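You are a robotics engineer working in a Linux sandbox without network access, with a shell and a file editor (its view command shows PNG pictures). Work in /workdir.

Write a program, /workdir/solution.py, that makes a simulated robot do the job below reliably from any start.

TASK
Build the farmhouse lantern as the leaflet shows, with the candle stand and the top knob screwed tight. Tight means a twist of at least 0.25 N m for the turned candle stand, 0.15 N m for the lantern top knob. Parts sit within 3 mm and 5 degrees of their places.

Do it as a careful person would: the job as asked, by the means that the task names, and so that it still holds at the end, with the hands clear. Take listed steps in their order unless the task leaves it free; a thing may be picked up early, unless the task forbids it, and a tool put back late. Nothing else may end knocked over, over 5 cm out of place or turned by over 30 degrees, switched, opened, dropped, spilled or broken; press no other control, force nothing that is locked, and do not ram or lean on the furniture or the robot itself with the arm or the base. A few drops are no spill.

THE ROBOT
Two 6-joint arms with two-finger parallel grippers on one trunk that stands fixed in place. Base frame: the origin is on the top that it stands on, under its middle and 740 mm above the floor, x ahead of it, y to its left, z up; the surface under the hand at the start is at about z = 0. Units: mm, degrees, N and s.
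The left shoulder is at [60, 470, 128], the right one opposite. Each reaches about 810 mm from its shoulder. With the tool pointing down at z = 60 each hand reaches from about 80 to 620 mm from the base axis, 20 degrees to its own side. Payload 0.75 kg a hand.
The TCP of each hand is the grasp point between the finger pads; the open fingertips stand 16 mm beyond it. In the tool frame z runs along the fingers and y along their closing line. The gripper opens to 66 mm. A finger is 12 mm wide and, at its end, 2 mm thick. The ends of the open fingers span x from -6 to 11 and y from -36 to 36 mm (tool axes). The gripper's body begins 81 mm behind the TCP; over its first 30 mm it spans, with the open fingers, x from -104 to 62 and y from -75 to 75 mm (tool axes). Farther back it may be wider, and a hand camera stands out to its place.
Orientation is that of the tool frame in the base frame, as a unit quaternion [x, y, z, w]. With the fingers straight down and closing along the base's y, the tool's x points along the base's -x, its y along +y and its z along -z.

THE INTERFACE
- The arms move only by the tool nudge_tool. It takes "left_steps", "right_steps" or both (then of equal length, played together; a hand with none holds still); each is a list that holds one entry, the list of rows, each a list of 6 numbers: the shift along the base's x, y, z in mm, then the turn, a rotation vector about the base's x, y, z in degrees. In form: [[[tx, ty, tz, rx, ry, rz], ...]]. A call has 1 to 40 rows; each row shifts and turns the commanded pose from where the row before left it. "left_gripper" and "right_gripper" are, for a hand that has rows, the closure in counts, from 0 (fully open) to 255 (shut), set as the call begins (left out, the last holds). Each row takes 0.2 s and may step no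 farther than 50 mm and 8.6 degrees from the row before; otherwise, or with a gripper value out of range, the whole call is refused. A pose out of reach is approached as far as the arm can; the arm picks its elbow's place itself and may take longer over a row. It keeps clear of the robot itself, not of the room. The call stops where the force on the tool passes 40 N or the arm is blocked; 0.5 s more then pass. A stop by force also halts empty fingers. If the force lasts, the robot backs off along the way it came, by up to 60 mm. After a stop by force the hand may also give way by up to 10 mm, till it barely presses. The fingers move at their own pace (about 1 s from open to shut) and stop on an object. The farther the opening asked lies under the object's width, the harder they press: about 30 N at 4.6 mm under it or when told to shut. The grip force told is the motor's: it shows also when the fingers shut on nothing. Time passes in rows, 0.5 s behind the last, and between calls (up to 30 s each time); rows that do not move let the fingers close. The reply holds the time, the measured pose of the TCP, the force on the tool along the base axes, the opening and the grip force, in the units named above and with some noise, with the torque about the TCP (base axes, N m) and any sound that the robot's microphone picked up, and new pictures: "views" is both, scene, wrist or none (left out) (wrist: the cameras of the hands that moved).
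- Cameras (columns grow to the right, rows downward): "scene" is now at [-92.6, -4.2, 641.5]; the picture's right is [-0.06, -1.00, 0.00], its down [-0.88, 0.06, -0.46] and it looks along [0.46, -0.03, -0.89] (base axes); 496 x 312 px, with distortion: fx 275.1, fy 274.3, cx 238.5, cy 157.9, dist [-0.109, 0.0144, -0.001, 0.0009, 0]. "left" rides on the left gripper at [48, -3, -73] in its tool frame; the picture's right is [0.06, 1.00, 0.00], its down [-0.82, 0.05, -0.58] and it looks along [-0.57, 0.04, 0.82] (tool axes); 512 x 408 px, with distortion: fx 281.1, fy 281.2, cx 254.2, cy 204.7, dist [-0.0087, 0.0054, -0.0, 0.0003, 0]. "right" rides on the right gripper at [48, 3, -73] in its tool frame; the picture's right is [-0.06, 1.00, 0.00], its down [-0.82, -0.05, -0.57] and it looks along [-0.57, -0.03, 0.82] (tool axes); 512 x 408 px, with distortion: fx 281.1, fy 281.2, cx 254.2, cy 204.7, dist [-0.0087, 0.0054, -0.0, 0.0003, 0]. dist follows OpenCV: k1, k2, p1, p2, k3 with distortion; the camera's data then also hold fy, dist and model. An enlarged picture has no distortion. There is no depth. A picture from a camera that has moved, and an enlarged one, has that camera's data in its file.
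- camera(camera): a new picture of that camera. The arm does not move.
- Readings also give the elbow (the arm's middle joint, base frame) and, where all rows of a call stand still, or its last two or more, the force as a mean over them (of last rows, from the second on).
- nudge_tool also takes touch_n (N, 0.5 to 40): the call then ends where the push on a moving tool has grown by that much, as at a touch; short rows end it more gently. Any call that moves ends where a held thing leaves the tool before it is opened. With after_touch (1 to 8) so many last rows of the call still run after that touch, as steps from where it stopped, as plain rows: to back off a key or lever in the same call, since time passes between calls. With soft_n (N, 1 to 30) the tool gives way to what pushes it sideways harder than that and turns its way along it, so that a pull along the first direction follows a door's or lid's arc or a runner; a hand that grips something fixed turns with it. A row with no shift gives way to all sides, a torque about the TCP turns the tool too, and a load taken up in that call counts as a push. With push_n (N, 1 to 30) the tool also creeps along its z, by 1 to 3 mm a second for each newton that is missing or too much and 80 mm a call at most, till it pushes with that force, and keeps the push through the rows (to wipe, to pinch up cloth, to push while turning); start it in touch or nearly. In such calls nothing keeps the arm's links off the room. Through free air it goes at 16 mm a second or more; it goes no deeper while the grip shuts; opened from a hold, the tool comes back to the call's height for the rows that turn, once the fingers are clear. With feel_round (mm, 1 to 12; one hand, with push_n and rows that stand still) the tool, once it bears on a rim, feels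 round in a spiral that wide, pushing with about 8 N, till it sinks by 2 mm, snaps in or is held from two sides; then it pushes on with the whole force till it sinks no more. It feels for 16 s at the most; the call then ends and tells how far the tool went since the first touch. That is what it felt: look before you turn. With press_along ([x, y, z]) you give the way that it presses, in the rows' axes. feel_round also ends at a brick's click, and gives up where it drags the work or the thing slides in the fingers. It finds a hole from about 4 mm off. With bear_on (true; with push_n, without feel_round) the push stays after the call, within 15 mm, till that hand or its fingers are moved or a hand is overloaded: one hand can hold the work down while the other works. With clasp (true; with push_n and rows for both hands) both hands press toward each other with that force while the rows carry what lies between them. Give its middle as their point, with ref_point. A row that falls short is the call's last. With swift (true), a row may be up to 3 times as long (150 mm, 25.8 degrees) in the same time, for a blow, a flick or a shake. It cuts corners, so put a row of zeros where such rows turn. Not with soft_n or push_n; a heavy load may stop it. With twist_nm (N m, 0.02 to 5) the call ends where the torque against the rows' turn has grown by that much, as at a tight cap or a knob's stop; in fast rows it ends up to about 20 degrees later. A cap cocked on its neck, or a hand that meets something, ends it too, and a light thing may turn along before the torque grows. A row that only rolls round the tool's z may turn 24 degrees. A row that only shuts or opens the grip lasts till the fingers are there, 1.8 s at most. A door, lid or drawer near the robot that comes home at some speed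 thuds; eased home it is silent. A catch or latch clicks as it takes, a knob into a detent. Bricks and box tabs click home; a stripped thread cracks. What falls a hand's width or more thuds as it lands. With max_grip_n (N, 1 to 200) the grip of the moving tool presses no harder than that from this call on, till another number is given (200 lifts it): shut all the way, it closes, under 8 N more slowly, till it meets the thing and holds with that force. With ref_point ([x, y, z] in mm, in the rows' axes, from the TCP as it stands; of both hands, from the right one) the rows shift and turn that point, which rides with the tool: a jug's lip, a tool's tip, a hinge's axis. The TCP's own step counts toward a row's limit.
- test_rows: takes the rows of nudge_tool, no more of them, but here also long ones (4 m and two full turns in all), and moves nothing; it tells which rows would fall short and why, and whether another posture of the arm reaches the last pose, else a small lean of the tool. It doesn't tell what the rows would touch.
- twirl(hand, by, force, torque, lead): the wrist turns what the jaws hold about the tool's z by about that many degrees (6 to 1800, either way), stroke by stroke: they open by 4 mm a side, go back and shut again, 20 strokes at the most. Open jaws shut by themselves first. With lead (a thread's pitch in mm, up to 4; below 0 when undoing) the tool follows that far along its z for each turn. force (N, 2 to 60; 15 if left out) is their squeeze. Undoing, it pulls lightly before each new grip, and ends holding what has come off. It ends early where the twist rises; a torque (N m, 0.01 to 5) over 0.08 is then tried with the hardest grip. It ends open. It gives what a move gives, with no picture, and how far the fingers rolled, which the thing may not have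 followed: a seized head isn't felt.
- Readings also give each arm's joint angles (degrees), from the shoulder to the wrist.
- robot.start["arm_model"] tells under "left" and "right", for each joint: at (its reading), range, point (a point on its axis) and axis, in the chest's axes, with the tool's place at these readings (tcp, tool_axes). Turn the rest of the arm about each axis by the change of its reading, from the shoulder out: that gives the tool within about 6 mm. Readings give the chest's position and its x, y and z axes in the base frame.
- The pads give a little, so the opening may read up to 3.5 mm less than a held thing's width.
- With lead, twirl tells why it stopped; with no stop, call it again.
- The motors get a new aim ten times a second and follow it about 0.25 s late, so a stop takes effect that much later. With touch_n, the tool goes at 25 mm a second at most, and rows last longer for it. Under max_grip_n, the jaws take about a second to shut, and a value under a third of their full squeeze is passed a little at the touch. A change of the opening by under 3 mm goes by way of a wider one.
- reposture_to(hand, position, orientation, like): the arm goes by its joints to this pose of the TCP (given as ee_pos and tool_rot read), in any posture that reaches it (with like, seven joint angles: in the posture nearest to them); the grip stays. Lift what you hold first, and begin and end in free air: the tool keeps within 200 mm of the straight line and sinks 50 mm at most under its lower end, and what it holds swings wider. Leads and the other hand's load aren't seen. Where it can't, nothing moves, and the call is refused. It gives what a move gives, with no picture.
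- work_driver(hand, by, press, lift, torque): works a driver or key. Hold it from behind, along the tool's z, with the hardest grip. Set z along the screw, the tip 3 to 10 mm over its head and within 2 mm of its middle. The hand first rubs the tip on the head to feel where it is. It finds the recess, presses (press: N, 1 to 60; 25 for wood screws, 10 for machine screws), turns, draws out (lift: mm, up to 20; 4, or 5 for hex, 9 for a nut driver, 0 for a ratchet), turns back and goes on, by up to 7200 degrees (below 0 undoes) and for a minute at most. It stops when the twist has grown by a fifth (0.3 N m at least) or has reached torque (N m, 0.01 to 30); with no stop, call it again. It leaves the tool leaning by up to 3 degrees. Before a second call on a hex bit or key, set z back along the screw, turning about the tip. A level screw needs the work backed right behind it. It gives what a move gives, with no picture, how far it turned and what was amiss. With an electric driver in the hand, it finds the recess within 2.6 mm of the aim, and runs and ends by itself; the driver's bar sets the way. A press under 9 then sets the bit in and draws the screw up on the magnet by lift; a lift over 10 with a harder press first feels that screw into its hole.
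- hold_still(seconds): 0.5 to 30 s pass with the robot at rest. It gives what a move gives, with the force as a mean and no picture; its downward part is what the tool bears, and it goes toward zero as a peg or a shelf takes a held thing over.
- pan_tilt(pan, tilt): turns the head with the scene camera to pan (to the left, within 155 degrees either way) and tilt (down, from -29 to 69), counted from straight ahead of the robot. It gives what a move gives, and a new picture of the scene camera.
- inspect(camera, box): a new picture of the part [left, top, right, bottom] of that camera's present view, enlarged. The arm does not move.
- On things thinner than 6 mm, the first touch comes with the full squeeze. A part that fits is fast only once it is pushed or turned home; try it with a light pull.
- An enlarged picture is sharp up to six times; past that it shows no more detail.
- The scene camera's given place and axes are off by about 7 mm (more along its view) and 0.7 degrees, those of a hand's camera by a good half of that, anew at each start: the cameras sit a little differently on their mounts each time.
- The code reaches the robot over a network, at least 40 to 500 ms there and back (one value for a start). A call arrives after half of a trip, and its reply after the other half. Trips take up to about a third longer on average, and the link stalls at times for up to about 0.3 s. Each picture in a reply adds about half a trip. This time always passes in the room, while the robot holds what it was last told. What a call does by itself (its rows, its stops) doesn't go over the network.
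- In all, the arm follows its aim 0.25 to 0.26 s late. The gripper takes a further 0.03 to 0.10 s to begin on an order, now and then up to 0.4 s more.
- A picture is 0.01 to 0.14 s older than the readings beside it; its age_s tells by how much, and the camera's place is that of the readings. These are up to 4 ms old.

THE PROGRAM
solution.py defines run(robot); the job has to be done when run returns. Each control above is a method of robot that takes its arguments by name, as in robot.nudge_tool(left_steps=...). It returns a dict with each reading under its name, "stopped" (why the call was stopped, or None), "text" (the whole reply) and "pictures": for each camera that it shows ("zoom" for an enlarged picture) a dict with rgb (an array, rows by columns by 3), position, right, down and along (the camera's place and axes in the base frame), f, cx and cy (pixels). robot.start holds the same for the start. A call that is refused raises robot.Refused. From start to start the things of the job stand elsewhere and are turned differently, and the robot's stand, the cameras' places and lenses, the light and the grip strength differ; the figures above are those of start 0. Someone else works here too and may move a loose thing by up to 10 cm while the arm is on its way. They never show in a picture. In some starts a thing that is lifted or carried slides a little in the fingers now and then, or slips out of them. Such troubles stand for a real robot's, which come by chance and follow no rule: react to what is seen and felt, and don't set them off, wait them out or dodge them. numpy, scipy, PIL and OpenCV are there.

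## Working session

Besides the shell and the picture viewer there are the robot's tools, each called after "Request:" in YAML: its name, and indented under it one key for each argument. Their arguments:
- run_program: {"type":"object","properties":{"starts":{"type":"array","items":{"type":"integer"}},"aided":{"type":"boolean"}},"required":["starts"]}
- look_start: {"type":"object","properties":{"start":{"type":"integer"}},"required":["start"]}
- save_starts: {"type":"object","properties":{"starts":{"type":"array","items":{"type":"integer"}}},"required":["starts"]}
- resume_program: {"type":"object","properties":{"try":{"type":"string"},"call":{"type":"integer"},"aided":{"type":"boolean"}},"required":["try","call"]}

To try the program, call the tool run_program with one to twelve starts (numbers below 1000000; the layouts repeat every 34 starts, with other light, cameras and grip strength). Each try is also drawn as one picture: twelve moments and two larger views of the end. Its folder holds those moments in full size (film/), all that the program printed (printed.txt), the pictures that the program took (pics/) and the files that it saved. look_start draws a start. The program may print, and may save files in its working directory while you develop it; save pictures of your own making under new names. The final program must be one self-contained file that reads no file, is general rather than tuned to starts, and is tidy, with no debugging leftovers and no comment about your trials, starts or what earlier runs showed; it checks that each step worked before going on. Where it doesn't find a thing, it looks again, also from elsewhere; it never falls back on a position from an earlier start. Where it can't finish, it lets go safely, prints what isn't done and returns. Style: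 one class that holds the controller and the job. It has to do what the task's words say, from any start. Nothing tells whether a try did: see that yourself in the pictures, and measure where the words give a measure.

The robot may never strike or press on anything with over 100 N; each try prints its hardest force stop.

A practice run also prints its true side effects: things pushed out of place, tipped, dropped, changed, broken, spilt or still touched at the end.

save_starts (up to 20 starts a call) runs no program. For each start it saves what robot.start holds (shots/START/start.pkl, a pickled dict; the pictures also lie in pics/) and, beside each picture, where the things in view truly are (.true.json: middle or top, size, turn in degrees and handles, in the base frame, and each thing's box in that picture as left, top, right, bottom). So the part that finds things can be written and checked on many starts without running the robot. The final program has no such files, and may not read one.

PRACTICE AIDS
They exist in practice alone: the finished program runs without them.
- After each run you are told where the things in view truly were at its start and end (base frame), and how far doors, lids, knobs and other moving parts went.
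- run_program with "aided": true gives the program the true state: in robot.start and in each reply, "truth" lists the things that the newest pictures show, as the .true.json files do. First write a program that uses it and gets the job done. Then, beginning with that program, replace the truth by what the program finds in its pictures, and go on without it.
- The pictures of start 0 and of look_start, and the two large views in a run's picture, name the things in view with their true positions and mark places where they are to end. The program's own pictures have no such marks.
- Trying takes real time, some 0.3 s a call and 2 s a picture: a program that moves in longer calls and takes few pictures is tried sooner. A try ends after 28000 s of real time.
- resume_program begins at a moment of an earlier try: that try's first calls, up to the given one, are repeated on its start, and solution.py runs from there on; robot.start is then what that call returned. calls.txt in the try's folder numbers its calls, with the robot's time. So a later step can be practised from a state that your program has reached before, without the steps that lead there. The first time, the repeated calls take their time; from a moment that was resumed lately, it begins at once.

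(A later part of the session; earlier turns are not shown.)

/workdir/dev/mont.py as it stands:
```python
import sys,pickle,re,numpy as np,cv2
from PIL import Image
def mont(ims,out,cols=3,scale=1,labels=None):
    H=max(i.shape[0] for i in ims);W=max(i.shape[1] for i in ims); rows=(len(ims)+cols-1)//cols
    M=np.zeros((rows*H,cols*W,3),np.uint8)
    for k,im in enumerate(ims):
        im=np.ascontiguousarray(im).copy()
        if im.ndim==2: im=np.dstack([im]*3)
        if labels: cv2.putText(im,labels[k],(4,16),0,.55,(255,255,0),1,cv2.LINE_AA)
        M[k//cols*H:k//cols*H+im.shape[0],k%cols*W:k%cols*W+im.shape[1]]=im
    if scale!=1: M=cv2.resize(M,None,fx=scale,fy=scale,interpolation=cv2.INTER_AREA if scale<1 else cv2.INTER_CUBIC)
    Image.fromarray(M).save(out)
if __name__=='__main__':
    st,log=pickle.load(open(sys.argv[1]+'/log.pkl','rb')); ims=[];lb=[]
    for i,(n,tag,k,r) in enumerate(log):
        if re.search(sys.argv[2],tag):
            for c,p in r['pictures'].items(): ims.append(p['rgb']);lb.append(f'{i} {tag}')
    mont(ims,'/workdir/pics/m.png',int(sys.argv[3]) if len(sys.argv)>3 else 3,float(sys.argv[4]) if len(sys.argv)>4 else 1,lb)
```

```bash
cd /workdir && cat src/f_*.py
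```

```text
    # ------------------------------------------------------------ picking up

    def pick_costs(self, arm, body):
        """The cost of each grasp on the body."""
        hands = body.pose @ grasps(body.name)[0]
        costs = self.costs(arm, [hands, backed(hands, 30), backed(hands, STANDOFF)], opening_for(body.name, 9),
                           close=[body] + self.built, ground=self.ground(body.middle))
        return costs + arm.strain(arm.joints_for(shifted(hands, 30 * UP))) / 2

    def put_costs(self, arm, body, seat, hands, pivots=()):
        """The cost of each grasp at a seat; also with the part pivoted between the pads by the given angles."""
        hands = seat @ hands
        stages = [hands @ frame(PAD, rot_y(angle)) @ frame(-PAD) for angle in pivots]
        stages += [hands, backed(hands, 40), shifted(hands, (PARTS[body.name].clear + 12) * UP)]
        return self.costs(arm, stages, opening_for(body.name, 5), close=self.built, without=[body], ground=0)

    def best_carry(self, body, seats):
        """The cheapest way to take a body to one of the seats: cost, arm, grasp and seat."""
        best = (np.inf, None, None, None)
        hands, drawbacks = grasps(body.name)
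        for arm in self.arms:
            picks = self.pick_costs(arm, body)
            kinds = np.flatnonzero(np.isfinite(picks).any(axis=0))
            for seat in seats if len(kinds) else ():
                puts = self.put_costs(arm, body, seat.pose, hands[:, kinds], (-5, 5) if body.name == "rib" else ())
                costs = (picks.min(axis=0) + drawbacks)[kinds] + 1.5 * puts.min(axis=0)
                kind = kinds[costs.argmin()]
                if costs.min() < best[0]:
                    best = (costs.min(), arm, hands[picks[:, kind].argmin(), kind], seat)
        return best

    def sight_part(self, arm, body, reach, earlier=()):
        """Measures a part from the hand that is about to take it, with any earlier views of it. Returns the view."""
        view, before = self.picture_of(arm.camera, [body], reach + 4), body.pose
        body.pivot = body.shape.middle
        outlines = self.fit_anew([(view, body)], {body: [reach, reach, 2.5, 0.5, 0.5, 4]}, reach=reach, tries=4)
        if body.name in self.lost and body in self.loose and not earlier:
            flat, body.pose = (1.15 * match(outlines), body.pose, outlines), before
            outlines = self.fit_anew([(view, body)], {body: ASKEW}, reach=reach, tries=30, scatter=ASKEW)
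            _, body.pose, outlines = max(flat, (match(outlines), body.pose, outlines), key=lambda item: item[0])
        if outlines[0].support < 0.55 or outlines[0].strength < 0.04:
            body.pose = before
            if body in self.loose:
                self.doubt(body)
            raise Mishap(f"the {body.name} is not where it was")
        view.camera = Node(arm.name, arm.camera.pose)
        if earlier:
            self.fit([(each, body) for each in (view, *earlier)], {body: [2, 2, 2, 0.5, 0.5, 2]}, widths=(1, 0.6, 0.35))
        return view

    def sight_load(self, arm):
        """Looks how the part sits in the fingers. Only a far better match counts as a slip."""
        body, view = arm.load, self.picture_of(arm.camera, [arm.load], 10)
        outlines = self.fit_anew([(view, body)], {body: STEADY}, tries=6)
        fits, held = [(1.5 * match(outlines), body.local)], body.local
        for spread, tries in [(IN_HAND, 10)] + [(SLIPPED, 40)] * (outlines[0].support < 0.65):
            body.local = held
            outlines = self.fit_anew([(view, body)], {body: spread}, reach=3, tries=tries, scatter=spread)
            fits.append((match(outlines), body.local))
        body.local = max(fits, key=lambda item: item[0])[1]

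    def clasp(self, arm, body, grasp):
        self.settle(arm, body.pose @ grasp, 1.5)
        self.grip(arm, 0)
        if not PARTS[body.name].width - 6 < arm.opening < PARTS[body.name].width + 3:
            raise Mishap(f"the fingers did not get hold of the {body.name}")

    def hold(self, arm, body, grasp):
        """Notes a part as the hand's load. The pads have centred it and turned it flat to themselves."""
        body.attach(arm.hand)
        along = unit(grasp[2, :3] * [1, 0, 1])
        body.pivot, body.axes = apply(grasp, PAD), np.c_[np.cross([0, 1, 0], along), [0, 1, 0], along]
        drift, body.local = body.drift(inverse(grasp)), inverse(grasp)
        body.nudge(drift * [1, 0, 1, 0, 1, 0])
        self.forget(body)
        self.loose.append(body)
        arm.load = body

    def pick(self, arm, body, grasp):
        """Takes hold of a loose part, if the grasp still suits it when it is seen from close by."""
        arm.bias, reckoned = np.zeros(6), body.middle
        self.travel(arm, arm.joints_for(backed(body.pose @ grasp, STANDOFF)), opening_for(body.name, 9))
        view = self.sight_part(arm, body, 20)
        hands = shifted(body.pose @ grasp, np.outer([0, 1], reckoned - body.middle) * [1, 1, 0])
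        room = {"close": self.bodies, "without": [body], "ground": self.ground(body.middle) - 3}
        if self.gaps(arm, arm.joints_for(hands), arm.opening, **room).max() < -12:
            raise Mishap(f"the {body.name} lies otherwise than it seemed")
        self.settle(arm, backed(body.pose @ grasp, 24), 2.5)
        self.sight_part(arm, body, 4, [view])
        self.clasp(arm, body, grasp)
        arm.source = body.pose
        self.hold(arm, body, grasp)

    def lift(self, arm):
        self.retreat(arm, 70 * UP)
        self.sight_load(arm)

    # ------------------------------------------------------------ putting in place

    def seats(self, name):
        """The places where a part may go next, each riding on what carries it."""
        part = PARTS[name]
        if name != "rib":
            return [Node(name, frame(part.seat * UP), parent=self.part(part.support))]
        seats = [Node(name, pose @ frame([MORTISE_RADIUS, 0, part.seat]), parent=self.floor)
                 for pose in turned(range(0, 360, 90))]
        return [seat for seat in seats if all(np.linalg.norm(seat.place - rib.place) > 30 for rib in self.ribs)]

    def observe(self, arm, body, spread):
        """Measures the hand and a part against what has been built, with the hand's camera and the scene camera.

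        Returns the part's outlines."""
        reckoned, high = arm.hand.pose, self.part("block")
        near = self.picture_of(arm.camera, [body], 8)
        wide = self.picture_of(arm.camera, [high] if high else [self.floor] + self.ribs, 20 if high else 6)
        scene = Node("scene", self.scene.pose)
        far = self.picture(scene, np.vstack([apply(body.pose, body.shape.corners), body.place - 40 * UP]), 25)
        others = [other for other in self.built if other is not body]
        plain = [other for other in others if other.name not in ("dish", "chimney")]
        free = {arm.hand: HAND_SPREAD, scene: [1, 1, 1, 0.1, 0.1, 0.1]}
        self.fit([(view, other) for view in (wide, far) for other in plain], free, widths=(4, 2.5, 1.2))
        self.fit_anew([(near, body), (far, body)], {body: spread, arm.hand: [2, 2, 2, FIXED, FIXED, FIXED]}, reach=3)
        free.update({other: WOBBLE[other.name] for other in others if other.name in WOBBLE})
        outlines = self.fit([(view, other) for other in others + [body] for view in (near, wide, far)],
                            {**free, body: spread}, widths=(1.5, 0.8, 0.4))
        arm.bias = arm.bias + step_between(reckoned, arm.hand.pose)
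        return outlines[-3:]

    def holding(self, arm, seat, height, offset=(0, 0)):
        """The hand's pose that has its load that high over a seat."""
        return seat.pose @ frame([*offset, height]) @ inverse(arm.load.local)

    def hover(self, arm, seat, height, within, offset=(0, 0)):
        self.settle(arm, self.holding(arm, seat, height, offset), within, arm.load.local[:3, 3])

    def height_over(self, arm, seat):
        """Looks how high the load is over its seat. A slip along its axis is noted; a lean is left to its guide."""
        before = arm.load.local
        self.sight_load(arm)
        arm.load.local = before @ frame(apply(inverse(before), arm.load.local[:3, 3]) * UP)
        return apply(inverse(seat.pose), arm.load.place)[2]

    def lower(self, arm, seat, height, speed, offset):
        """Lowers the load toward that height over its seat, and tells the height that it has reached."""
        self.glide(arm, self.holding(arm, seat, height, offset), speed, pressing=True, touch_n=20)
        return self.height_over(arm, seat)

    def wiggle(self, arm, seat, height, offset):
        """Turns the load to and fro while it is aimed at that height, so that it slides down a chamfer."""
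        poses = seat.pose @ frame([*offset, height], rot_z(4 * np.sin(np.arange(1, 17) * np.pi / 4)))
        self.drive({arm: arm.joints_for(poses @ inverse(arm.load.local))}, pressing=True)
        return self.height_over(arm, seat)

    def sink(self, arm, seat, height, enough, speed, offset):
        """Lowers the load, with a wiggle where it stays higher than enough, and tells the height that it has reached."""
        reached = self.lower(arm, seat, height, speed, offset)
        return reached if reached < enough else self.wiggle(arm, seat, height - 2, offset)

    def approach(self, arm, seat):
        """Brings the load over its seat, turned as suits the arm best, and follows the lantern if that has been moved."""
        body, part = arm.load, PARTS[arm.load.name]
        turns = symmetries(body.name)
        arm.bias = np.zeros(6)
        for _ in range(4):
            costs = self.put_costs(arm, body, seat.pose, turns @ inverse(body.local))
            if not np.isfinite(costs).any():
                break
            seat.local = seat.local @ turns[costs.argmin()]
            goals = arm.joints_for(np.array([self.holding(arm, seat, part.clear + rise) for rise in (26, 19, 12)]))
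            self.travel(arm, goals[np.isfinite(arm.strain(goals)).argmax()])
            if self.look_at_floor() < 6:
                self.observe(arm, body, IN_HAND)
                if part.clear > part.entry:
                    self.hover(arm, seat, part.clear + 7, 2.0)
                    self.observe(arm, body, IN_HAND)
                    self.hover(arm, seat, part.clear + 5, 1.5)
                    if self.glide(arm, self.holding(arm, seat, part.entry + 7), 0.15, touch_n=20):
                        raise Mishap(f"something is in the way of the {body.name}")
                return
        raise Mishap(f"the {body.name} cannot be put in place as it is held")

    def push_home(self, arm, seat, offset=(0, 0)):
        """Takes the load down its guide, and tells how high it stays over the height at which it should rest."""
        rest = resting_height(arm.load.name)
        return self.sink(arm, seat, rest - 5, rest + 2, 0.15, offset) - rest

    def enter(self, arm, seat):
        """Takes the load into its guide and down to the height at which it rests."""
        part, rest = PARTS[arm.load.name], resting_height(arm.load.name)
        depth = min(part.entry - rest + 3, 12)
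        inside = part.entry + 1 - 0.6 * depth
        for attempt in range(6):
            offset = level(137 * attempt)[:2] * (attempt > 1) * attempt / 2.5
            self.hover(arm, seat, part.entry + 5, 2.0)
            if attempt:
                self.look_at_floor()
            self.observe(arm, arm.load, IN_HAND)
            if not np.isfinite(self.put_costs(arm, arm.load, seat.pose, inverse(arm.load.local)[None])[0]):
                raise Mishap(f"the {arm.load.name} has turned too far in the fingers")
            self.hover(arm, seat, part.entry + 3, 1.0, offset)
            if (self.sink(arm, seat, part.entry - depth, inside, 0.06, offset) < inside
                    and self.push_home(arm, seat, offset) < max(2, inside - 4 - rest)):
                return
            self.glide(arm, self.holding(arm, seat, part.entry + 5, offset), 0.3)
        raise Mishap(f"the {arm.load.name} does not go in")

    def release(self, arm, body, distance=40):
        arm.load = None
        self.grip(arm, opening_for(body.name, 5))
        self.retreat(arm, -distance * arm.hand.pose[:3, 2])

    def shows(self, arm, body):
        """Measures a part that is thought to be in the lantern, and tells whether it is there at all."""
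        before = body.local
        if agreement(self.observe(arm, body, [0.2, 0.2, 2, 1, 1, 1] if body.name == "rib" else [1, 1, 2, 2, 2, 1])) > 0.52:
            return True
        body.local = before
        return False

    def seated(self, body, seat, leeway=2.3):
        off = inverse(seat.pose) @ body.pose
        return off[2, 3] < resting_height(body.name) + leeway and lean_of(off) < 4

    def install(self, body, seat):
        """Notes a part as resting on its seat."""
        body.attach(seat.parent)
        body.local, body.pivot = shifted(seat.local, resting_height(body.name) * UP), 10 * UP
        self.forget(body)
        self.built.append(body)

    def leave(self, arm, seat):
        """Lets go of the load in its place. Where it stays high, the hand takes it again and works it down."""
        body, grasp = arm.load, inverse(arm.load.local)
        for leeway in (2.3, 3.0, 4.0):
            if not arm.load:
                self.clasp(arm, body, grasp)
                self.hold(arm, body, grasp)
                self.wiggle(arm, seat, resting_height(body.name) - 10, (0, 0))
            self.install(body, seat)
            self.release(arm, body)
            if not self.shows(arm, body):
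                break
            if self.seated(body, seat, leeway):
                return
        self.lose(body)
        raise Mishap(f"the {body.name} does not sit in its place")

    def put(self, arm, seat):
        """Puts the part that the hand has taken hold of in its place. It may be in its guide already."""
        off, turns = inverse(seat.pose) @ arm.load.pose, symmetries(arm.load.name)
        if np.hypot(*off[:2, 3]) < 4 and off[2, 3] < PARTS[arm.load.name].entry - 3:
            seat.local = seat.local @ turns[(turns[:, :3, 0] @ off[:3, 0]).argmax()]
            self.push_home(arm, seat)
        else:
            self.lift(arm)
            self.approach(arm, seat)
            self.enter(arm, seat)
        self.leave(arm, seat)

    def spots(self, body, count):
        """Free places on the table, well apart and handy for both arms, at which a part may be set down."""
        places = box(range(130, 470, 30), range(-420, 421, 30), [0])
        room = self.room_at(places, [body])
        order = np.argsort(np.linalg.norm(places - [250, 0, 0], axis=1) - 3 * np.minimum(room - body.size, 60))
        chosen = []
        for place in places[order[room[order] > body.size + 10]]:
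            if len(chosen) < count and all(np.linalg.norm(place - other) > 100 for other in chosen):
                chosen.append(place)
        poses = rests(body.name)[0]
        return [shifted(poses[len(poses) // 2], place + self.ground(place) * UP) for place in chosen]

    def set_down(self, arm, poses):
        """Puts the load down on the table, in the first of these poses of it that the hand can give it."""
        body = arm.load
        for pose in poses:
            hands = pose @ symmetries(body.name) @ inverse(body.local)
            costs = self.costs(arm, [hands, backed(hands, 40), shifted(hands, 30 * UP)], opening_for(body.name, 5),
                               close=[body], ground=self.ground(apply(pose, body.shape.middle)) - 1.5)
            if np.isfinite(costs).any():
                break
        else:
            raise Mishap(f"the {body.name} cannot be set down")
        hand = hands[costs.argmin()]
        pose = hand @ body.local
        self.travel(arm, arm.joints_for(shifted(hand, 30 * UP)))
        self.settle(arm, shifted(hand, 12 * UP), 3)
        self.glide(arm, shifted(hand, -2 * UP), 0.2, pressing=True)
        body.attach(None)
        body.pose = pose
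        self.release(arm, body)

    def best_relay(self, body):
        """The cheapest way to a place on the table from which a part is easier to put in: cost, arm, grasp and place."""
        best, own = (np.inf, None, None, None), body.pose
        for pose in self.spots(body, 7):
            cost, arm, grasp, _ = self.best_carry(body, [Node(body.name, pose)])
            if cost < best[0]:
                body.pose = pose
                cost += self.best_turn(body)[0] if body.name == "rib" else self.best_carry(body, self.seats(body.name))[0]
                body.pose = own
                best = min(best, (cost, arm, grasp, pose), key=lambda item: item[0])
        return best

    # ------------------------------------------------------------ turning

    def swing(self, arm, axis, angle, weight, speed, shift=np.zeros(3), **options):
        """Turns the hand clockwise about an upright axis that rides on it, while it presses down with that force.

        Tells whether it was stopped, and how far it has turned."""
        shares, start = np.linspace(0, 1, int(angle / 5) + 2), arm.pose_at(arm.aim)
        path = arm.joints_for(shifted(swung(start, apply(start, axis), -angle * shares), shares[:, None] * shift))
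        fine = (np.abs(np.diff(path, axis=0, prepend=path[:1])) < 25) & (path > arm.LOW - 4) & (path < arm.HIGH + 4)
        path = path[np.logical_and.accumulate(fine.all(axis=1))]
        if len(path) < 2:
            return None, 0.0
        rows = arm.paced(path, speed)
        stopped = self.drive({arm: np.vstack([rows[:1], arm.bearing(rows, weight)])}, pressing=True, **options)
        return stopped, angle * shares[np.abs(path - arm.joints).sum(axis=1).argmin()]

    def best_stroke(self, body, wanted):
        """The arm and the grasp that can turn a screwed part farthest toward the wanted angle, and how far that is."""
        hands = frame(PARTS[body.name].grip * UP, tool(0, np.arange(0, 81, 10))) @ frame(-PAD * UP)
        hands = turned(range(0, -360, -10))[:, None] @ hands
        poses, opening = body.pose @ hands, opening_for(body.name, 9)
        strokes = []
        for arm in self.arms:
            starts, costs = (self.costs(arm, [poses, backed(poses, 30)], opening, close=self.built, without=ignored)
                             for ignored in ([body], self.built))
            joints = arm.joints_for(poses)
            smooth = np.abs(np.roll(joints, -1, axis=0) - joints).max(axis=2) < 22
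            for limit, fewest, drawback in ((3.5, 4, 0), (9, 2, 500)):
                for first, kind in np.argwhere(starts < limit):
                    run = np.roll(costs[:, kind], -first)
                    count = np.argmin(np.r_[(run[1:] < limit) & np.roll(smooth[:, kind], -first)[:-1], False])
                    angle = min(10 * count, wanted)
                    worth = angle - 10 * (run[:int(angle / 10) + 1].mean() + starts[first, kind]) - 5 * kind
                    if count >= fewest:
                        strokes.append((worth - drawback, arm, hands[first, kind], angle))
        if not strokes:
            raise Mishap(f"no hand can turn the {body.name}")
        return max(strokes, key=lambda stroke: stroke[0])[1:]

    def take_to_turn(self, body, wanted):
        """Takes hold of a screwed part. Returns the arm, the part's axis in the hand, and how far the hand can turn."""
        arm, grasp, angle = self.best_stroke(body, wanted)
        seated = body.local
        try:
            self.travel(arm, arm.joints_for(backed(body.pose @ grasp, 30)), opening_for(body.name, 9))
            self.sight_part(arm, body, 5)
            self.clasp(arm, body, grasp)
            return arm, apply(inverse(arm.hand.pose), body.place) * [1, 0, 1], angle
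        finally:
            body.local = seated

    def stroke(self, body, wanted):
        """Turns a screwed part on by one stroke, and pulls it further where it resists.

        Tells how far it turned freely, and whether it then held against the twist."""
        twist, weight = SCREWS[body.name]
        arm, axis, angle = self.take_to_turn(body, wanted)
        before = self.floor.pose
        stopped, angle = self.swing(arm, axis, angle - 12, weight, 1.3 if wanted > 90 else 0.5, twist_nm=twist)
        if stopped:
            self.swing(arm, axis, 20, weight, 0.25)
        self.release(arm, body, 30)
        self.look_at_floor()
        along = -step_between(before, self.floor.pose)[5]
        return max(angle - along, 0), bool(stopped) or along > 15

    def screw(self, body):
        """Screws a part down till it has gone the thread's length and holds against the twist in stroke after stroke."""
        firm = 0
        while firm < (2 if self.wound[body.name] > 0.8 * THREAD_TURN else 6) and self.wound[body.name] < 1.6 * THREAD_TURN:
            angle, held = self.stroke(body, 90 if firm else 372)
            firm = held + firm * (held and angle < 45)
            self.wound[body.name] += max(angle, 10)
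        body.local = frame(PARTS[body.name].seat * UP)
        self.tight.append(body)

    def berth(self):
        """A free place for the lantern, close to where it first stood, that the arms reach well."""
        places = self.site + np.array([radius * level(angle) for radius in (0, 14, 27, 40) for angle in range(0, 360, 20)])
        cramped = np.maximum(118 - self.room_at(places, self.built), 0)
        return places[(np.linalg.norm(places - HANDY, axis=1) + 5 * cramped).argmin()]

    def turn_floor(self, wanted):
        """Turns the lantern clockwise by its candle stand, which that keeps tight."""
        stand = self.part("stand")
        arm, axis, angle = self.take_to_turn(stand, wanted)
        before, shift = arm.hand.pose, np.clip(self.berth() - self.floor.place, -22, 22) * min(angle / 60, 1)
        self.swing(arm, axis, angle + 7, 1.0, 0.7, shift)
        self.floor.pose = frame(apply(arm.hand.pose, axis) * [1, 1, 0],
                                rot_z(step_between(before, arm.hand.pose)[5]) @ self.floor.pose[:3, :3])
        self.release(arm, stand, 45)
        self.look_at_floor()

    def best_turn(self, rib):
        """The cost of putting a rib in, and how far the lantern should first be turned clockwise for that."""
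        own, seats, costs = self.floor.pose, self.seats("rib"), {}
        for angle in range(0, 360, 15):
            if min(costs.values(), default=np.inf) > 2.5 + angle / 90:
                self.floor.pose = swung(own, own[:3, 3], [-angle])[0]
                costs[angle] = self.best_carry(rib, seats)[0] + 2 * (angle > 0) + angle / 90
        self.floor.pose = own
        return min((cost, angle) for angle, cost in costs.items())
```

```bash
cd /workdir && cat src/g_*.py; cat dev/harness.py; cat dev/x7.py; cat dev/lib.py
```

```text
    # ------------------------------------------------------------ checking and recovering

    def clear_hands(self):
        """Sets down what a hand holds, and takes both arms out of the way."""
        for arm in self.arms:
            if arm.load:
                self.retreat(arm, (PARTS[arm.load.name].clear + 15) * UP)
                self.sight_load(arm)
                self.set_down(arm, [arm.source] * (self.ground(arm.source[:3, 3]) < FLOOR_TOP) + self.spots(arm.load, 9))
            elif arm.away and self.gaps(arm, arm.joints[None], arm.opening)[0] < 15:
                self.grip(arm, min(arm.opening + 12, 66))
                self.retreat(arm, -40 * arm.hand.pose[:3, 2])
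        for arm in self.arms:
            if arm.away:
                self.travel(arm, arm.home)

    def glimpse(self, body, spread):
        """How well the scene camera shows a part in the lantern: support, strength and size of its outline, and its pose."""
        view, known = self.picture_of(self.scene, [body], 10 + 2 * spread[2]), body.local
        outline = self.fit_anew([(view, body)], {body: spread}, tries=10, scatter=spread)[0]
        result, body.local = (outline.support, outline.strength, len(outline.points), body.local), known
        return result

    def examine(self, body):
        """Tells from a close look with a hand's camera whether a part is in the lantern."""
        for arm in sorted(self.arms, key=lambda arm: np.linalg.norm(arm.shoulder - body.middle)):
            for joints in self.viewpoints(arm, body.middle, (15, 30, 45), (body.size + 130, body.size + 170))[:1]:
                arm.bias = np.zeros(6)
                self.travel(arm, joints, 66)
                there = self.shows(arm, body)
                self.travel(arm, arm.home)
                if there:
                    return True
        return False

    def review(self):
        """Checks that each part that has been put in is still in its place."""
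        self.look_at_floor()
        for body in self.built[1:]:
            support, strength, *_ = self.glimpse(body, [0.7, 0.7, 1, 0.7, 0.7, 0.7])
            if (support < 0.6 or strength < 0.1) and not self.examine(body):
                self.lose(body)

    def search_seats(self, name):
        """Looks whether a part that was lost near the lantern has come to rest in its guide."""
        for seat in self.seats(name):
            if self.missing(name) and np.linalg.norm((self.lost.get(name, UP) - self.floor.place)[:2]) < 110:
                body = Node(name, seat.pose, SHAPES[name])
                self.install(body, seat)
                support, _, count, body.local = self.glimpse(body, [0.7, 0.7, PARTS[name].entry / 3, 1, 1, 1])
                if (support < 0.4 and count > 40) or not self.examine(body):
                    self.forget(body)
                elif not self.seated(body, seat):
                    self.forget(body)
                    body.attach(None)
                    self.loose.append(body)

    def recover(self):
        """After a mishap: frees the hands, and finds out anew where everything is."""
        self.clear_hands()
        self.review()
        self.search_seats(self.undone()[0])
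        self.resurvey()
        self.scout()

    # ------------------------------------------------------------ the job as a whole

    def undone(self):
        """The steps of the leaflet that are still to do, in their order."""
        done = collections.Counter(body.name for body in self.built if body.name not in SCREWS or body in self.tight)
        return [name for index, name in enumerate(STEPS) if done[name] < STEPS[:index + 1].count(name)]

    def work_on(self, name):
        """Takes a step of the leaflet, or prepares it."""
        if name in SCREWS and self.part(name):
            return self.screw(self.part(name))
        bodies = [body for body in self.loose if body.name == name]
        if not bodies:
            raise Mishap(f"the {name} was not found")
        body = min(bodies, key=lambda body: np.linalg.norm(body.middle - self.floor.place))
        self.look_at_floor()
        cost, angle = self.best_turn(body) if name == "rib" else (np.inf, 0)
        if angle and cost < AWKWARD + 4:
            return self.turn_floor(angle)
        carry = self.best_carry(body, self.seats(name))
        cost, arm, grasp, pose = self.best_relay(body) if carry[0] > AWKWARD else carry
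        if cost + 4 < carry[0]:
            self.pick(arm, body, grasp)
            self.lift(arm)
            return self.set_down(arm, [pose])
        cost, arm, grasp, seat = carry
        if arm is None:
            self.doubt(body)
            raise Mishap(f"no hand can take the {name} to its place")
        self.pick(arm, body, grasp)
        return self.put(arm, seat)

    def assemble(self):
        """Works through the leaflet. A step that goes wrong is tried again, in another way where there is one."""
        rounds, mishap = collections.Counter(), None
        while steps := self.undone():
            rounds[len(steps)] += 1
            if rounds[len(steps)] > 12:
                raise mishap or Mishap(f"no headway is made with the {steps[0]}")
            try:
                if mishap:
                    self.recover()
                    mishap = None
                for name in self.undone()[:1]:
                    self.work_on(name)
                if len(self.undone()) < len(steps):
                    self.setbacks.clear()
                if not self.undone():
                    self.clear_hands()
                    self.review()
            except Mishap as trouble:
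                mishap = trouble
                self.setbacks += [arm.hand.pose for arm in self.arms if arm.away]

    def prepare(self):
        """Surveys the table and calibrates the cameras and the arms; where that fails, with the head turned otherwise."""
        for pan, tilt in ((0, 58), (6, 54), (-6, 62)):
            try:
                self.survey(pan, tilt)
                self.calibrate_cameras()
                self.calibrate_arms()
                return self.scout()
            except Mishap as trouble:
                mishap = trouble
                self.clear_hands()
        raise mishap

    def build(self):
        try:
            self.prepare()
            self.assemble()
        except Mishap as mishap:
            print(f"Giving up: {mishap}. Not done: {', '.join(self.undone())}.")
        with contextlib.suppress(Mishap):
            self.clear_hands()


def run(robot):
    LanternBuilder(robot).build()

# ================================================================ development harness
import os, pickle, time, sys, glob, traceback, resource
np.set_printoptions(precision=1, suppress=True, linewidth=200)
CAP=2900
_NAMES={'lantern floor':'floor','small glass dish':'dish','flameless votive':'votive','glass chimney':'chimney','lantern rib':'rib','lantern crown block':'block','tin lantern roof':'roof','boxwood ring':'ring','large spacer bead':'bead','turned candle stand':'stand','lantern top knob':'knob','lantern rib tray':'tray','lantern parts tray':'tray','lantern leaflet':'leaflet'}
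class _P(pickle.Pickler):
    def persistent_id(s,o):
        if isinstance(o,type) and o.__name__ in('Node','Arm','View'): return ('c',o.__name__)
        if isinstance(o,(Lathe,Solid)): return ('s',next((k for k,v in SHAPES.items() if v is o),None))
class _U(pickle.Unpickler):
    def persistent_load(s,p): return globals()[p[1]] if p[0]=='c' else SHAPES.get(p[1])
def _draw(view,outs):
    im=view.rgb.copy()
    for o in outs:
        if not len(o.points): continue
        px=view.project(apply(o.body.pose,o.points))[0] if not hasattr(o,'px') else o.px
        for (u,v),w in zip(px,o.w): cv2.circle(im,(int(np.clip(u,-9,9999)*16),int(np.clip(v,-9,9999)*16)),11,(0,255,0) if w>.3 else (255,0,0),-1,cv2.LINE_AA,4)
    return im
class Tap:
    def __init__(s,robot,n=0):
        s.r=robot; s.start=robot.start; s.n=n; s.f=open('log.pkl','wb'); s.t=robot.start.get('time_s',0); s.truth={}; s.ov={}; s.last=robot.start
        s.out=open('trace.txt','w'); os.makedirs('ov',exist_ok=True); os.makedirs('st',exist_ok=True); s.dump('start',{},robot.start); s.t0=time.time(); s.b=None; s.m=[]; s.outs=[]
    def dump(s,name,k,r):
        q=dict(r); q['pictures']={c:{**p,'rgb':cv2.imencode('.png',p['rgb'],[cv2.IMWRITE_PNG_COMPRESSION,1])[1]} for c,p in r['pictures'].items()}
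        pickle.dump((s.n,name,k,q),s.f); s.f.flush()
        seen={}
        for o in r.get('truth') or []: seen.setdefault(_NAMES.get(o['name'],o['name']),[]).append(o)
        s.truth.update(seen)
    def say(s,*a): print('%4d %5.0fs'%(s.n,s.t),*a,file=s.out,flush=True)
    def flush(s):
        for v,outs in s.ov.items(): cv2.imwrite('ov/%04d.jpg'%getattr(v,'n',s.n),_draw(v,list(outs.values())[-14:])[...,::-1],[cv2.IMWRITE_JPEG_QUALITY,92])
        s.ov={}
    def __getattr__(s,name):
        if name=='Refused': return s.r.Refused
        def f(**k):
            if time.time()-s.t0>CAP: raise TimeoutError('cap')
            if name!='inspect' or len(s.ov)>6: s.flush()
            r=getattr(s.r,name)(**k); s.n+=1; s.t=r.get('time_s',s.t); s.dump(name,k,r)
            if 'left_ee_pos' in r: s.last=r
            extra=[l for l in r['text'].split('\n') if not l.startswith(('left','right','time_s','chest','head','truth'))]
            extra=[l for l in extra if l and not l.startswith('stops so far')]
            if name!='inspect' and (r['stopped'] or extra): s.say('   !!',name,'|'.join(extra).replace('; the commanded pose is now the measured one','')[:300])
            return r
        return f
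_fit=fit
def fit(pairs,free,*a,**k):
    outs=_fit(pairs,free,*a,**k)
    if sys._getframe(1).f_code.co_name=='fit_anew' and len(a)>2 and a[2][0]>1: return outs
    for o in outs:
        if len(o.points):
            o.px=o.view.project(apply(o.body.pose,o.points))[0]; o.w=o.misses(.5)[1] if o.found is not None else np.zeros(len(o.px))
            TAP.ov.setdefault(o.view,{})[o.body]=o
    TAP.outs=outs
    return outs
_vinit=View.__init__
def _vi(s,*a): _vinit(s,*a); s.n=TAP.n
View.__init__=_vi
def _short(a):
    if isinstance(a,(Arm,Node)): return a.name
    if isinstance(a,np.floating): return '%.2f'%a
    if isinstance(a,np.ndarray): return str(a[:3,3]) if a.shape==(4,4) else str(a) if a.size<=8 else 'arr'
    if isinstance(a,(list,tuple)): return '('+','.join(map(_short,a[:6]))+')'
    if isinstance(a,float): return '%.2f'%a
    if isinstance(a,(View,dict,Outline)): return '.'
    return str(a)[:30]
def _sup(): return ' '.join('%s:%s %.2f/%d'%(o.view.camera.name[0],o.body.name[:3],np.mean(o.w>.3),len(o.points)) for o in TAP.outs if len(o.points)>15)
def _true(b):
    "true offset of a body's box middle from the floor's axis, against the believed one"
    T=TAP.truth
    if b is None or b.name not in T or 'floor' not in T: return ''
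    c=b.shape.corners; m=apply(b.pose,(c.min(0)+c.max(0))/2)-TAP.b.floor.place
    o=min(T[b.name],key=lambda o:np.linalg.norm(np.array(o['centre'])-np.array(T['floor'][0]['centre'])*[1,1,0]-m))
    return 'rel %s true %s tilt %.1f/%s yaw %s'%(m,np.array(o['centre'])-np.array(T['floor'][0]['centre'])*[1,1,0],lean_of(b.pose),o['tilt'],o['yaw'])
def _state(b,path):
    with open(path,'wb') as f: _P(f).dump({k:v for k,v in b.__dict__.items() if k!='robot'})
def _trace(name,after=None):
    f=getattr(LanternBuilder,name,None)
    if f is None: return
    def g(s,*a,**k):
        t=time.process_time(); n=TAP.n; pre={x:x.local for x in s.bodies}
        if name in('observe','resurvey','sight_part','sight_load','review','work_on'): _state(s,'st/%04d.pkl'%n if name!='work_on' else 'st/w%04d.pkl'%n)
        try: r=f(s,*a,**k)
        except Mishap as e: TAP.say(name,*map(_short,a),'MISHAP',e,_sup() if name in('sight_part','look_at_floor') else ''); raise
        if name in('best_carry','best_turn') and sys._getframe(1).f_code.co_name in('best_turn','best_relay'): return r
        TAP.say(name,*map(_short,a[:4]),'->',_short(r) if r is not None and name not in('observe',) else '','[%d calls %.1fs]'%(TAP.n-n,time.process_time()-t),after(s,a,r,pre) if after else '')
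        return r
    setattr(LanternBuilder,name,g)
def _mv(b,pre): return b.drift(pre[b]) if b in pre else ''
def _loose(s,*_): return ' '.join('%s%s/%.0f'%(x.name[:4],x.middle.round(),lean_of(x.pose)) for x in s.loose)+' MISSING '+str([n for n in PARTS if s.missing(n)])
_trace('travel',lambda s,a,r,p:a[0].joints)
_trace('settle',lambda s,a,r,p:step_between(a[1],a[0].hand.pose))
_trace('sight_floor',lambda s,a,r,p:(step_between(a[0].hand.pose,r) if r is not None else '',_sup()))
_trace('sight_part',lambda s,a,r,p:'moved %s %s like %.2f'%(_mv(a[1],p),_sup(),s.likeness(TAP.outs[0])))
_trace('sight_load',lambda s,a,r,p:'moved %s %s w %.1f'%(_mv(a[0].load,p),_sup(),a[0].opening))
_trace('observe',lambda s,a,r,p:'agree %.2f bias %s body %s\n             %s\n             %s'%(agreement(r),a[0].bias,_mv(a[1],p),_sup(),_true(a[1])))
_trace('lower',lambda s,a,r,p:'xy %s F %s %s'%(apply(inverse(a[1].pose),a[0].load.place)[:2],a[0].force,_true(a[0].load)))
_trace('wiggle',lambda s,a,r,p:'xy %s F %s %s'%(apply(inverse(a[1].pose),a[0].load.place)[:2],a[0].force,_true(a[0].load)))
_trace('grip',lambda s,a,r,p:(a[0].opening,a[0].squeeze))
_trace('swing',lambda s,a,r,p:'%s %s F %s T %s'%(a[0].joints,a[0].hand.place,a[0].force,(a[0].torque*100).round()))
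_trace('turn_floor',lambda s,a,r,p:'%s floor %s'%(_raw('stand'),_raw('floor')))
_trace('stroke',lambda s,a,r,p:'wound %.0f %s floor %s'%(s.wound[a[0].name],_raw(a[0].name),_raw('floor')))
_trace('look_at_floor',lambda s,a,r,p:'%s %.1f %s'%(s.floor.place[:2],heading_of(s.floor.pose[:3,0]),_sup()))
_trace('glimpse')
_trace('search',lambda s,a,r,p:'' if r[1] is None else '%s lean %.0f | %s'%(r[1].middle,lean_of(r[1].pose),_raw(a[1])))
_trace('seated',lambda s,a,r,p:'%s lean %.1f'%((inverse(a[1].pose)@a[0].pose)[:3,3],lean_of(inverse(a[1].pose)@a[0].pose)))
def _raw(n): return ' '.join('%s y%s t%s'%(o['centre'],o['yaw'],o['tilt']) for o in TAP.truth.get(n,[]))
for _n in('survey','resurvey','scout'): _trace(_n,_loose)
for _n in('best_carry','best_stroke','best_turn','best_relay','pick','put','screw','calibrate_cameras','clear_hands','set_down','shows','examine','review','search_seats','recover','lose','work_on'): _trace(_n)
def checkpoint(b,tag):
    _state(b,'ck_%04d.pkl'%TAP.n)
    TAP.say('==== CHECKPOINT',tag,'real %.0fs cpu %.0fs'%(time.time()-TAP.t0,time.process_time()))
_work=LanternBuilder.work_on
def _w(b,name):
    n=len(b.undone()); _work(b,name)
    if len(b.undone())<n or name in SCREWS: checkpoint(b,name)
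LanternBuilder.work_on=_w
def run(robot):
    global TAP
    TAP=Tap(robot,RESUME[1] if RESUME else 0)
    if RESUME:
        b=LanternBuilder.__new__(LanternBuilder); b.__dict__=_U(open('/workdir/runs/%s/ck_%04d.pkl'%RESUME,'rb')).load(); b.robot=TAP
        for a in b.arms: a.hand.shape=hand_shape(round(a.opening))
        if 'left_ee_pos' in robot.start:
            for a in b.arms:
                j=a.joints; a.read(robot.start)
                if np.abs(j-a.joints).max()>2.5: print('RESUME MISMATCH',j,a.joints); return
    else: b=LanternBuilder(TAP)
    TAP.b=b
    try: main(b)
    except Exception as e: print("EXC",repr(e)); TAP.say(traceback.format_exc()[-1500:])
    finally: TAP.flush(); TAP.say('END real %.0fs cpu %.0fs rss %.0f MB'%(time.time()-TAP.t0,time.process_time(),resource.getrusage(0).ru_maxrss/1024))
FLOORS={0: [384.0, 6.0], 1: [392.0, -12.0], 2: [287.0, 127.0], 3: [180.0, -90.0], 4: [303.0, 66.0], 5: [333.0, 87.0], 6: [311.0, 9.0], 7: [368.0, 125.0], 8: [404.0, 39.0], 9: [263.0, 11.0], 10: [334.0, 93.0], 11: [379.0, 90.0], 12: [393.0, -23.0], 13: [389.0, 54.0], 14: [344.0, 146.0], 15: [372.0, -6.0], 16: [233.0, 89.0]}

def layout(b):
    if 'K' in globals(): return K
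    c=TAP.truth['floor'][0]['centre'][:2]
    return min(FLOORS,key=lambda k:np.linalg.norm(np.subtract(FLOORS[k],c)))
def drops(b,names,seed):
    b.prepare(); rng=np.random.default_rng(seed)
    for name in names:
        if time.time()-TAP.t0>1750: break
        try:
            body=next((x for x in b.loose if x.name==name),None)
            if body is None: continue
            z={'dish':29,'stand':33,'votive':73,'chimney':80,'block':193,'roof':212,'ring':215,'bead':230,'knob':250}.get(name)
            seats=b.seats('rib') if z is None else [Node(name,frame(z*UP),parent=b.floor)]
            cost,arm,grasp,seat=b.best_carry(body,seats)
            if arm is None: continue
            b.pick(arm,body,grasp); b.lift(arm); turns=symmetries(name)
            seat.local=seat.local@turns[b.put_costs(arm,body,seat.pose,turns@inverse(body.local)).argmin()]
            path=arm.paced(b.route(arm,arm.joints_for(b.holding(arm,seat,PARTS[name].clear+19)),arm.opening),.8)
            k=max(int(rng.uniform(.05,.6)*len(path)),1); b.drive({arm:path[:k]})
            TAP.say('DROP',name,'from',body.place,'lean %.0f'%lean_of(body.pose),k,len(path))
            arm.load=None; b.drive({arm:path[k:k+6]},min(arm.opening+9,66)); b.lose(body); arm.aim=arm.joints
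        except Mishap as e: TAP.say('DROP failed',name,e)
        for attempt in range(3):
            try:
                b.clear_hands(); b.look_at_floor(); b.resurvey(); b.scout()
                if not attempt: TAP.say('LANDED',name,_raw(name))
                found=[x for x in b.loose if x.name==name]
                if not found: break
                body=found[-1]; spots=b.spots(body,5)
                cost,arm,grasp,seat=b.best_carry(body,[Node(name,p) for p in spots])
                if arm is None: b.doubt(body); continue
                b.pick(arm,body,grasp); b.lift(arm); b.set_down(arm,[seat.pose]); b.clear_hands(); b.picture_of(b.scene,[body]); TAP.say('RIGHTED',name,body.middle,_raw(name)); break
            except Mishap as e: TAP.say('RETRY',name,e)
        b.lost.pop(name,None)
        if b.missing(name): b.fixtures.append(Node(name,frame([2000,0,0]),SHAPES[name]))
def main(b):
    k=layout(b)
    if k==7: drops(b,['votive','knob','rib','block','bead','stand','chimney','roof','ring','dish'],1)
    elif k==8: drops(b,['bead','chimney','stand','roof','knob','rib','votive','block','dish','ring'],2)
    elif k==10: drops(b,['roof','block','ring','rib','dish','knob','chimney','bead','votive','stand'],3)
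    else: b.build(); print('undone',b.undone())
import os
os.environ["OMP_NUM_THREADS"]=os.environ["OPENBLAS_NUM_THREADS"]="1"
import glob,pickle,sys
exec(compile("".join(open(_f).read() for _f in sorted(glob.glob("/workdir/src/*.py"))),"/workdir/dev/all.py","exec"))
from mont import mont
np.set_printoptions(precision=2,suppress=True,linewidth=170)
def campose(p): 
    R=np.c_[p['right'],p['down'],p['along']]; u,s,v=np.linalg.svd(R); return frame(p['position'],u@v)
def load(run,start='*'):
    return pickle.load(open(glob.glob(f'/workdir/runs/{run:03d}_start{start}/log.pkl')[0],'rb'))
def tagged(log,tag):
    return [r for n,t,k,r in log if t==tag and r['pictures']][0]
def mkview(r,cam=None):
    p=list(r['pictures'].values())[0]; return View(p,cam or Node('cam',campose(p)))
def draw(view,outs,k=1,gam=1):
    im=cv2.resize(view.rgb,None,fx=k,fy=k,interpolation=cv2.INTER_CUBIC)
    if gam!=1: im=(255*(im/255.)**gam).astype(np.uint8)
    for o in outs:
        if o.view is not view or not len(o.points): continue
        px=view.project(apply(o.body.pose,o.points))[0]
        w=o.misses(.5)[1] if o.found is not None else np.ones(len(px))
        for (u,v),ww in zip((px+.5)*k-.5,w): cv2.circle(im,(int(u*16),int(v*16)),14,(0,255,0) if ww>.3 else (255,0,0),-1,cv2.LINE_AA,4)
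    return im
def shapefit(make,p0,sig,items,rounds=(1.5,1,.6,.4,.3,.3),verbose=True):
    "items: (view, body, free). Refits the shape's parameters along with the poses."
    p0=np.array(p0,float); p=p0.copy(); sig=np.broadcast_to(np.array(sig,float),p.shape); act=np.flatnonzero(sig>0)
    def edges_like(ref,shape,eye):
        def cp(a,b):
            for k in('ring','ring_angle','side','side_share','line','share'):
                if hasattr(a,k): setattr(b,k,getattr(a,k))
            for x,y in zip(getattr(a,'turned',[]),getattr(b,'turned',[])): cp(x,y)
        cp(ref,shape); return shape.edges(eye)[0]
    for w in rounds:
        sh=make(p); alts=[make(p+np.eye(len(p))[j]*.02) for j in act]; outs=[]
        n=len(act)+6*len(items); A=np.zeros((n,n)); b=np.zeros(n)
        A[range(len(act)),range(len(act))]=1/sig[act]**2; b[:len(act)]=-(p-p0)[act]/sig[act]**2
        for i,(v,body,fr) in enumerate(items):
            body.shape=sh; o=fit([(v,body)],{body:fr},widths=(w,))[0]; o=Outline(v,body); o.search(2*w); outs.append(o)
            m,wt=o.misses(w); P,ways=o.gradients(); eye=apply(inverse(body.pose),v.camera.place); J=np.zeros((len(m),n))
            for j,a in enumerate(alts): J[:,j]=((edges_like(sh,a,eye)[o.index]-o.points)@body.pose[:3,:3].T*ways).sum(1)/.02
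            s=len(act)+6*i; J[:,s:s+6]=np.c_[ways,np.radians(np.cross(P-body.place,ways))]
            wt=wt/(.15**2+(.5/o.scale)**2)*.3; A+=(J.T*wt)@J; b+=J.T@(wt*m); A[range(s,s+6),range(s,s+6)]+=1/np.array(fr,float)**2
        d=np.linalg.solve(A,b); p[act]+=d[:len(act)]
        for i,(v,body,fr) in enumerate(items): body.pose=stepped(body.pose,d[len(act)+6*i:][:6])
    sd=np.zeros(len(p)); sd[act]=np.sqrt(np.diag(np.linalg.inv(A)))[:len(act)]
    outs=[]
    for v,body,fr in items: body.shape=make(p); outs+=fit([(v,body)],{body:fr},widths=(.35,))
    if verbose: print(p,'\n sd',sd,'\n support',[round(o.support,2) for o in outs])
    return p,outs
def undist(p):
    if 'dist' not in p: return p
    K=np.array([[p['f'],0,p['cx']],[0,p['fy'],p['cy']],[0,0,1]]); K2=K.copy(); K2[1,1]=p['f']
    q=dict(p); q['rgb']=cv2.undistort(p['rgb'],K,np.array(p['dist']),None,K2); return q
def toolpose(r,h): return frame(r[h+'_ee_pos'],Rotation.from_quat(r[h+'_tool_rot']).as_matrix())
def mount(r,h): return inverse(toolpose(r,h))@campose(r['pictures'][h])
class Lines:
    def __init__(s,sh): s.edges=sh.edges
    def hides(s,P,e): return np.zeros(len(P),bool)
def rundir(run): return glob.glob('/workdir/runs/%03d_start%s'%(int(str(run).split('_')[0]),(str(run).split('_')+['*'])[1]))[0]
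class Log(dict):
    def __init__(s,run):
        s.dir=rundir(run); f=open(s.dir+'/log.pkl','rb')
        while 1:
            try: n,name,k,r=pickle.load(f)
            except EOFError: break
            s[n]=(name,k,r)
    def reply(s,n):
        r=dict(s[n][2]); r['pictures']={c:{**p,'rgb':cv2.imdecode(p['rgb'],1)} for c,p in r['pictures'].items()}; return r
    def pic(s,n): return list(s.reply(n)['pictures'].values())[0]
class _U(pickle.Unpickler):
    def persistent_load(s,p): return globals()[p[1]] if p[0]=='c' else SHAPES.get(p[1])
def restore(run,n,k='ck'):
    b=LanternBuilder.__new__(LanternBuilder); b.__dict__=_U(open(rundir(run)+'/%s_%04d.pkl'%(k,n),'rb')).load()
    for a in b.arms: a.hand.shape=hand_shape(round(a.opening)); a.__dict__.setdefault('forearm',Node('forearm',frame([0,0,2000]),SHAPES['forearm'])); a.__dict__.setdefault('source',None)
    return b

class Fake:
    "gives the logged replies from call n on"
    def __init__(s,L,n): s.L,s.n=L,n-1
    def __getattr__(s,name):
        def f(**k):
            s.n+=1; assert s.L[s.n][0]==name,(s.n,name); return s.L.reply(s.n)
        return f
def truth(L,n,name): return [(o['centre'],o['yaw'],o['tilt']) for o in L[n][2].get('truth',[]) if name in o['name'] and 'tray' not in o['name']]
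def state(run,n):
    b=LanternBuilder.__new__(LanternBuilder); b.__dict__=_U(open(rundir(run)+'/st/%04d.pkl'%n,'rb')).load()
    for a in b.arms: a.hand.shape=hand_shape(round(a.opening))
    return b
Fake.Refused=type('Refused',(Exception,),{})
def events(run,pat):
    "(call number at the end, words) of trace lines"
    import re
    return [(int(l.split()[0]),l.split()[2:]) for l in open(rundir(run)+'/trace.txt') if re.match(r'\s*\d+\s+\d+s ',l) and re.search(pat,l)]
```

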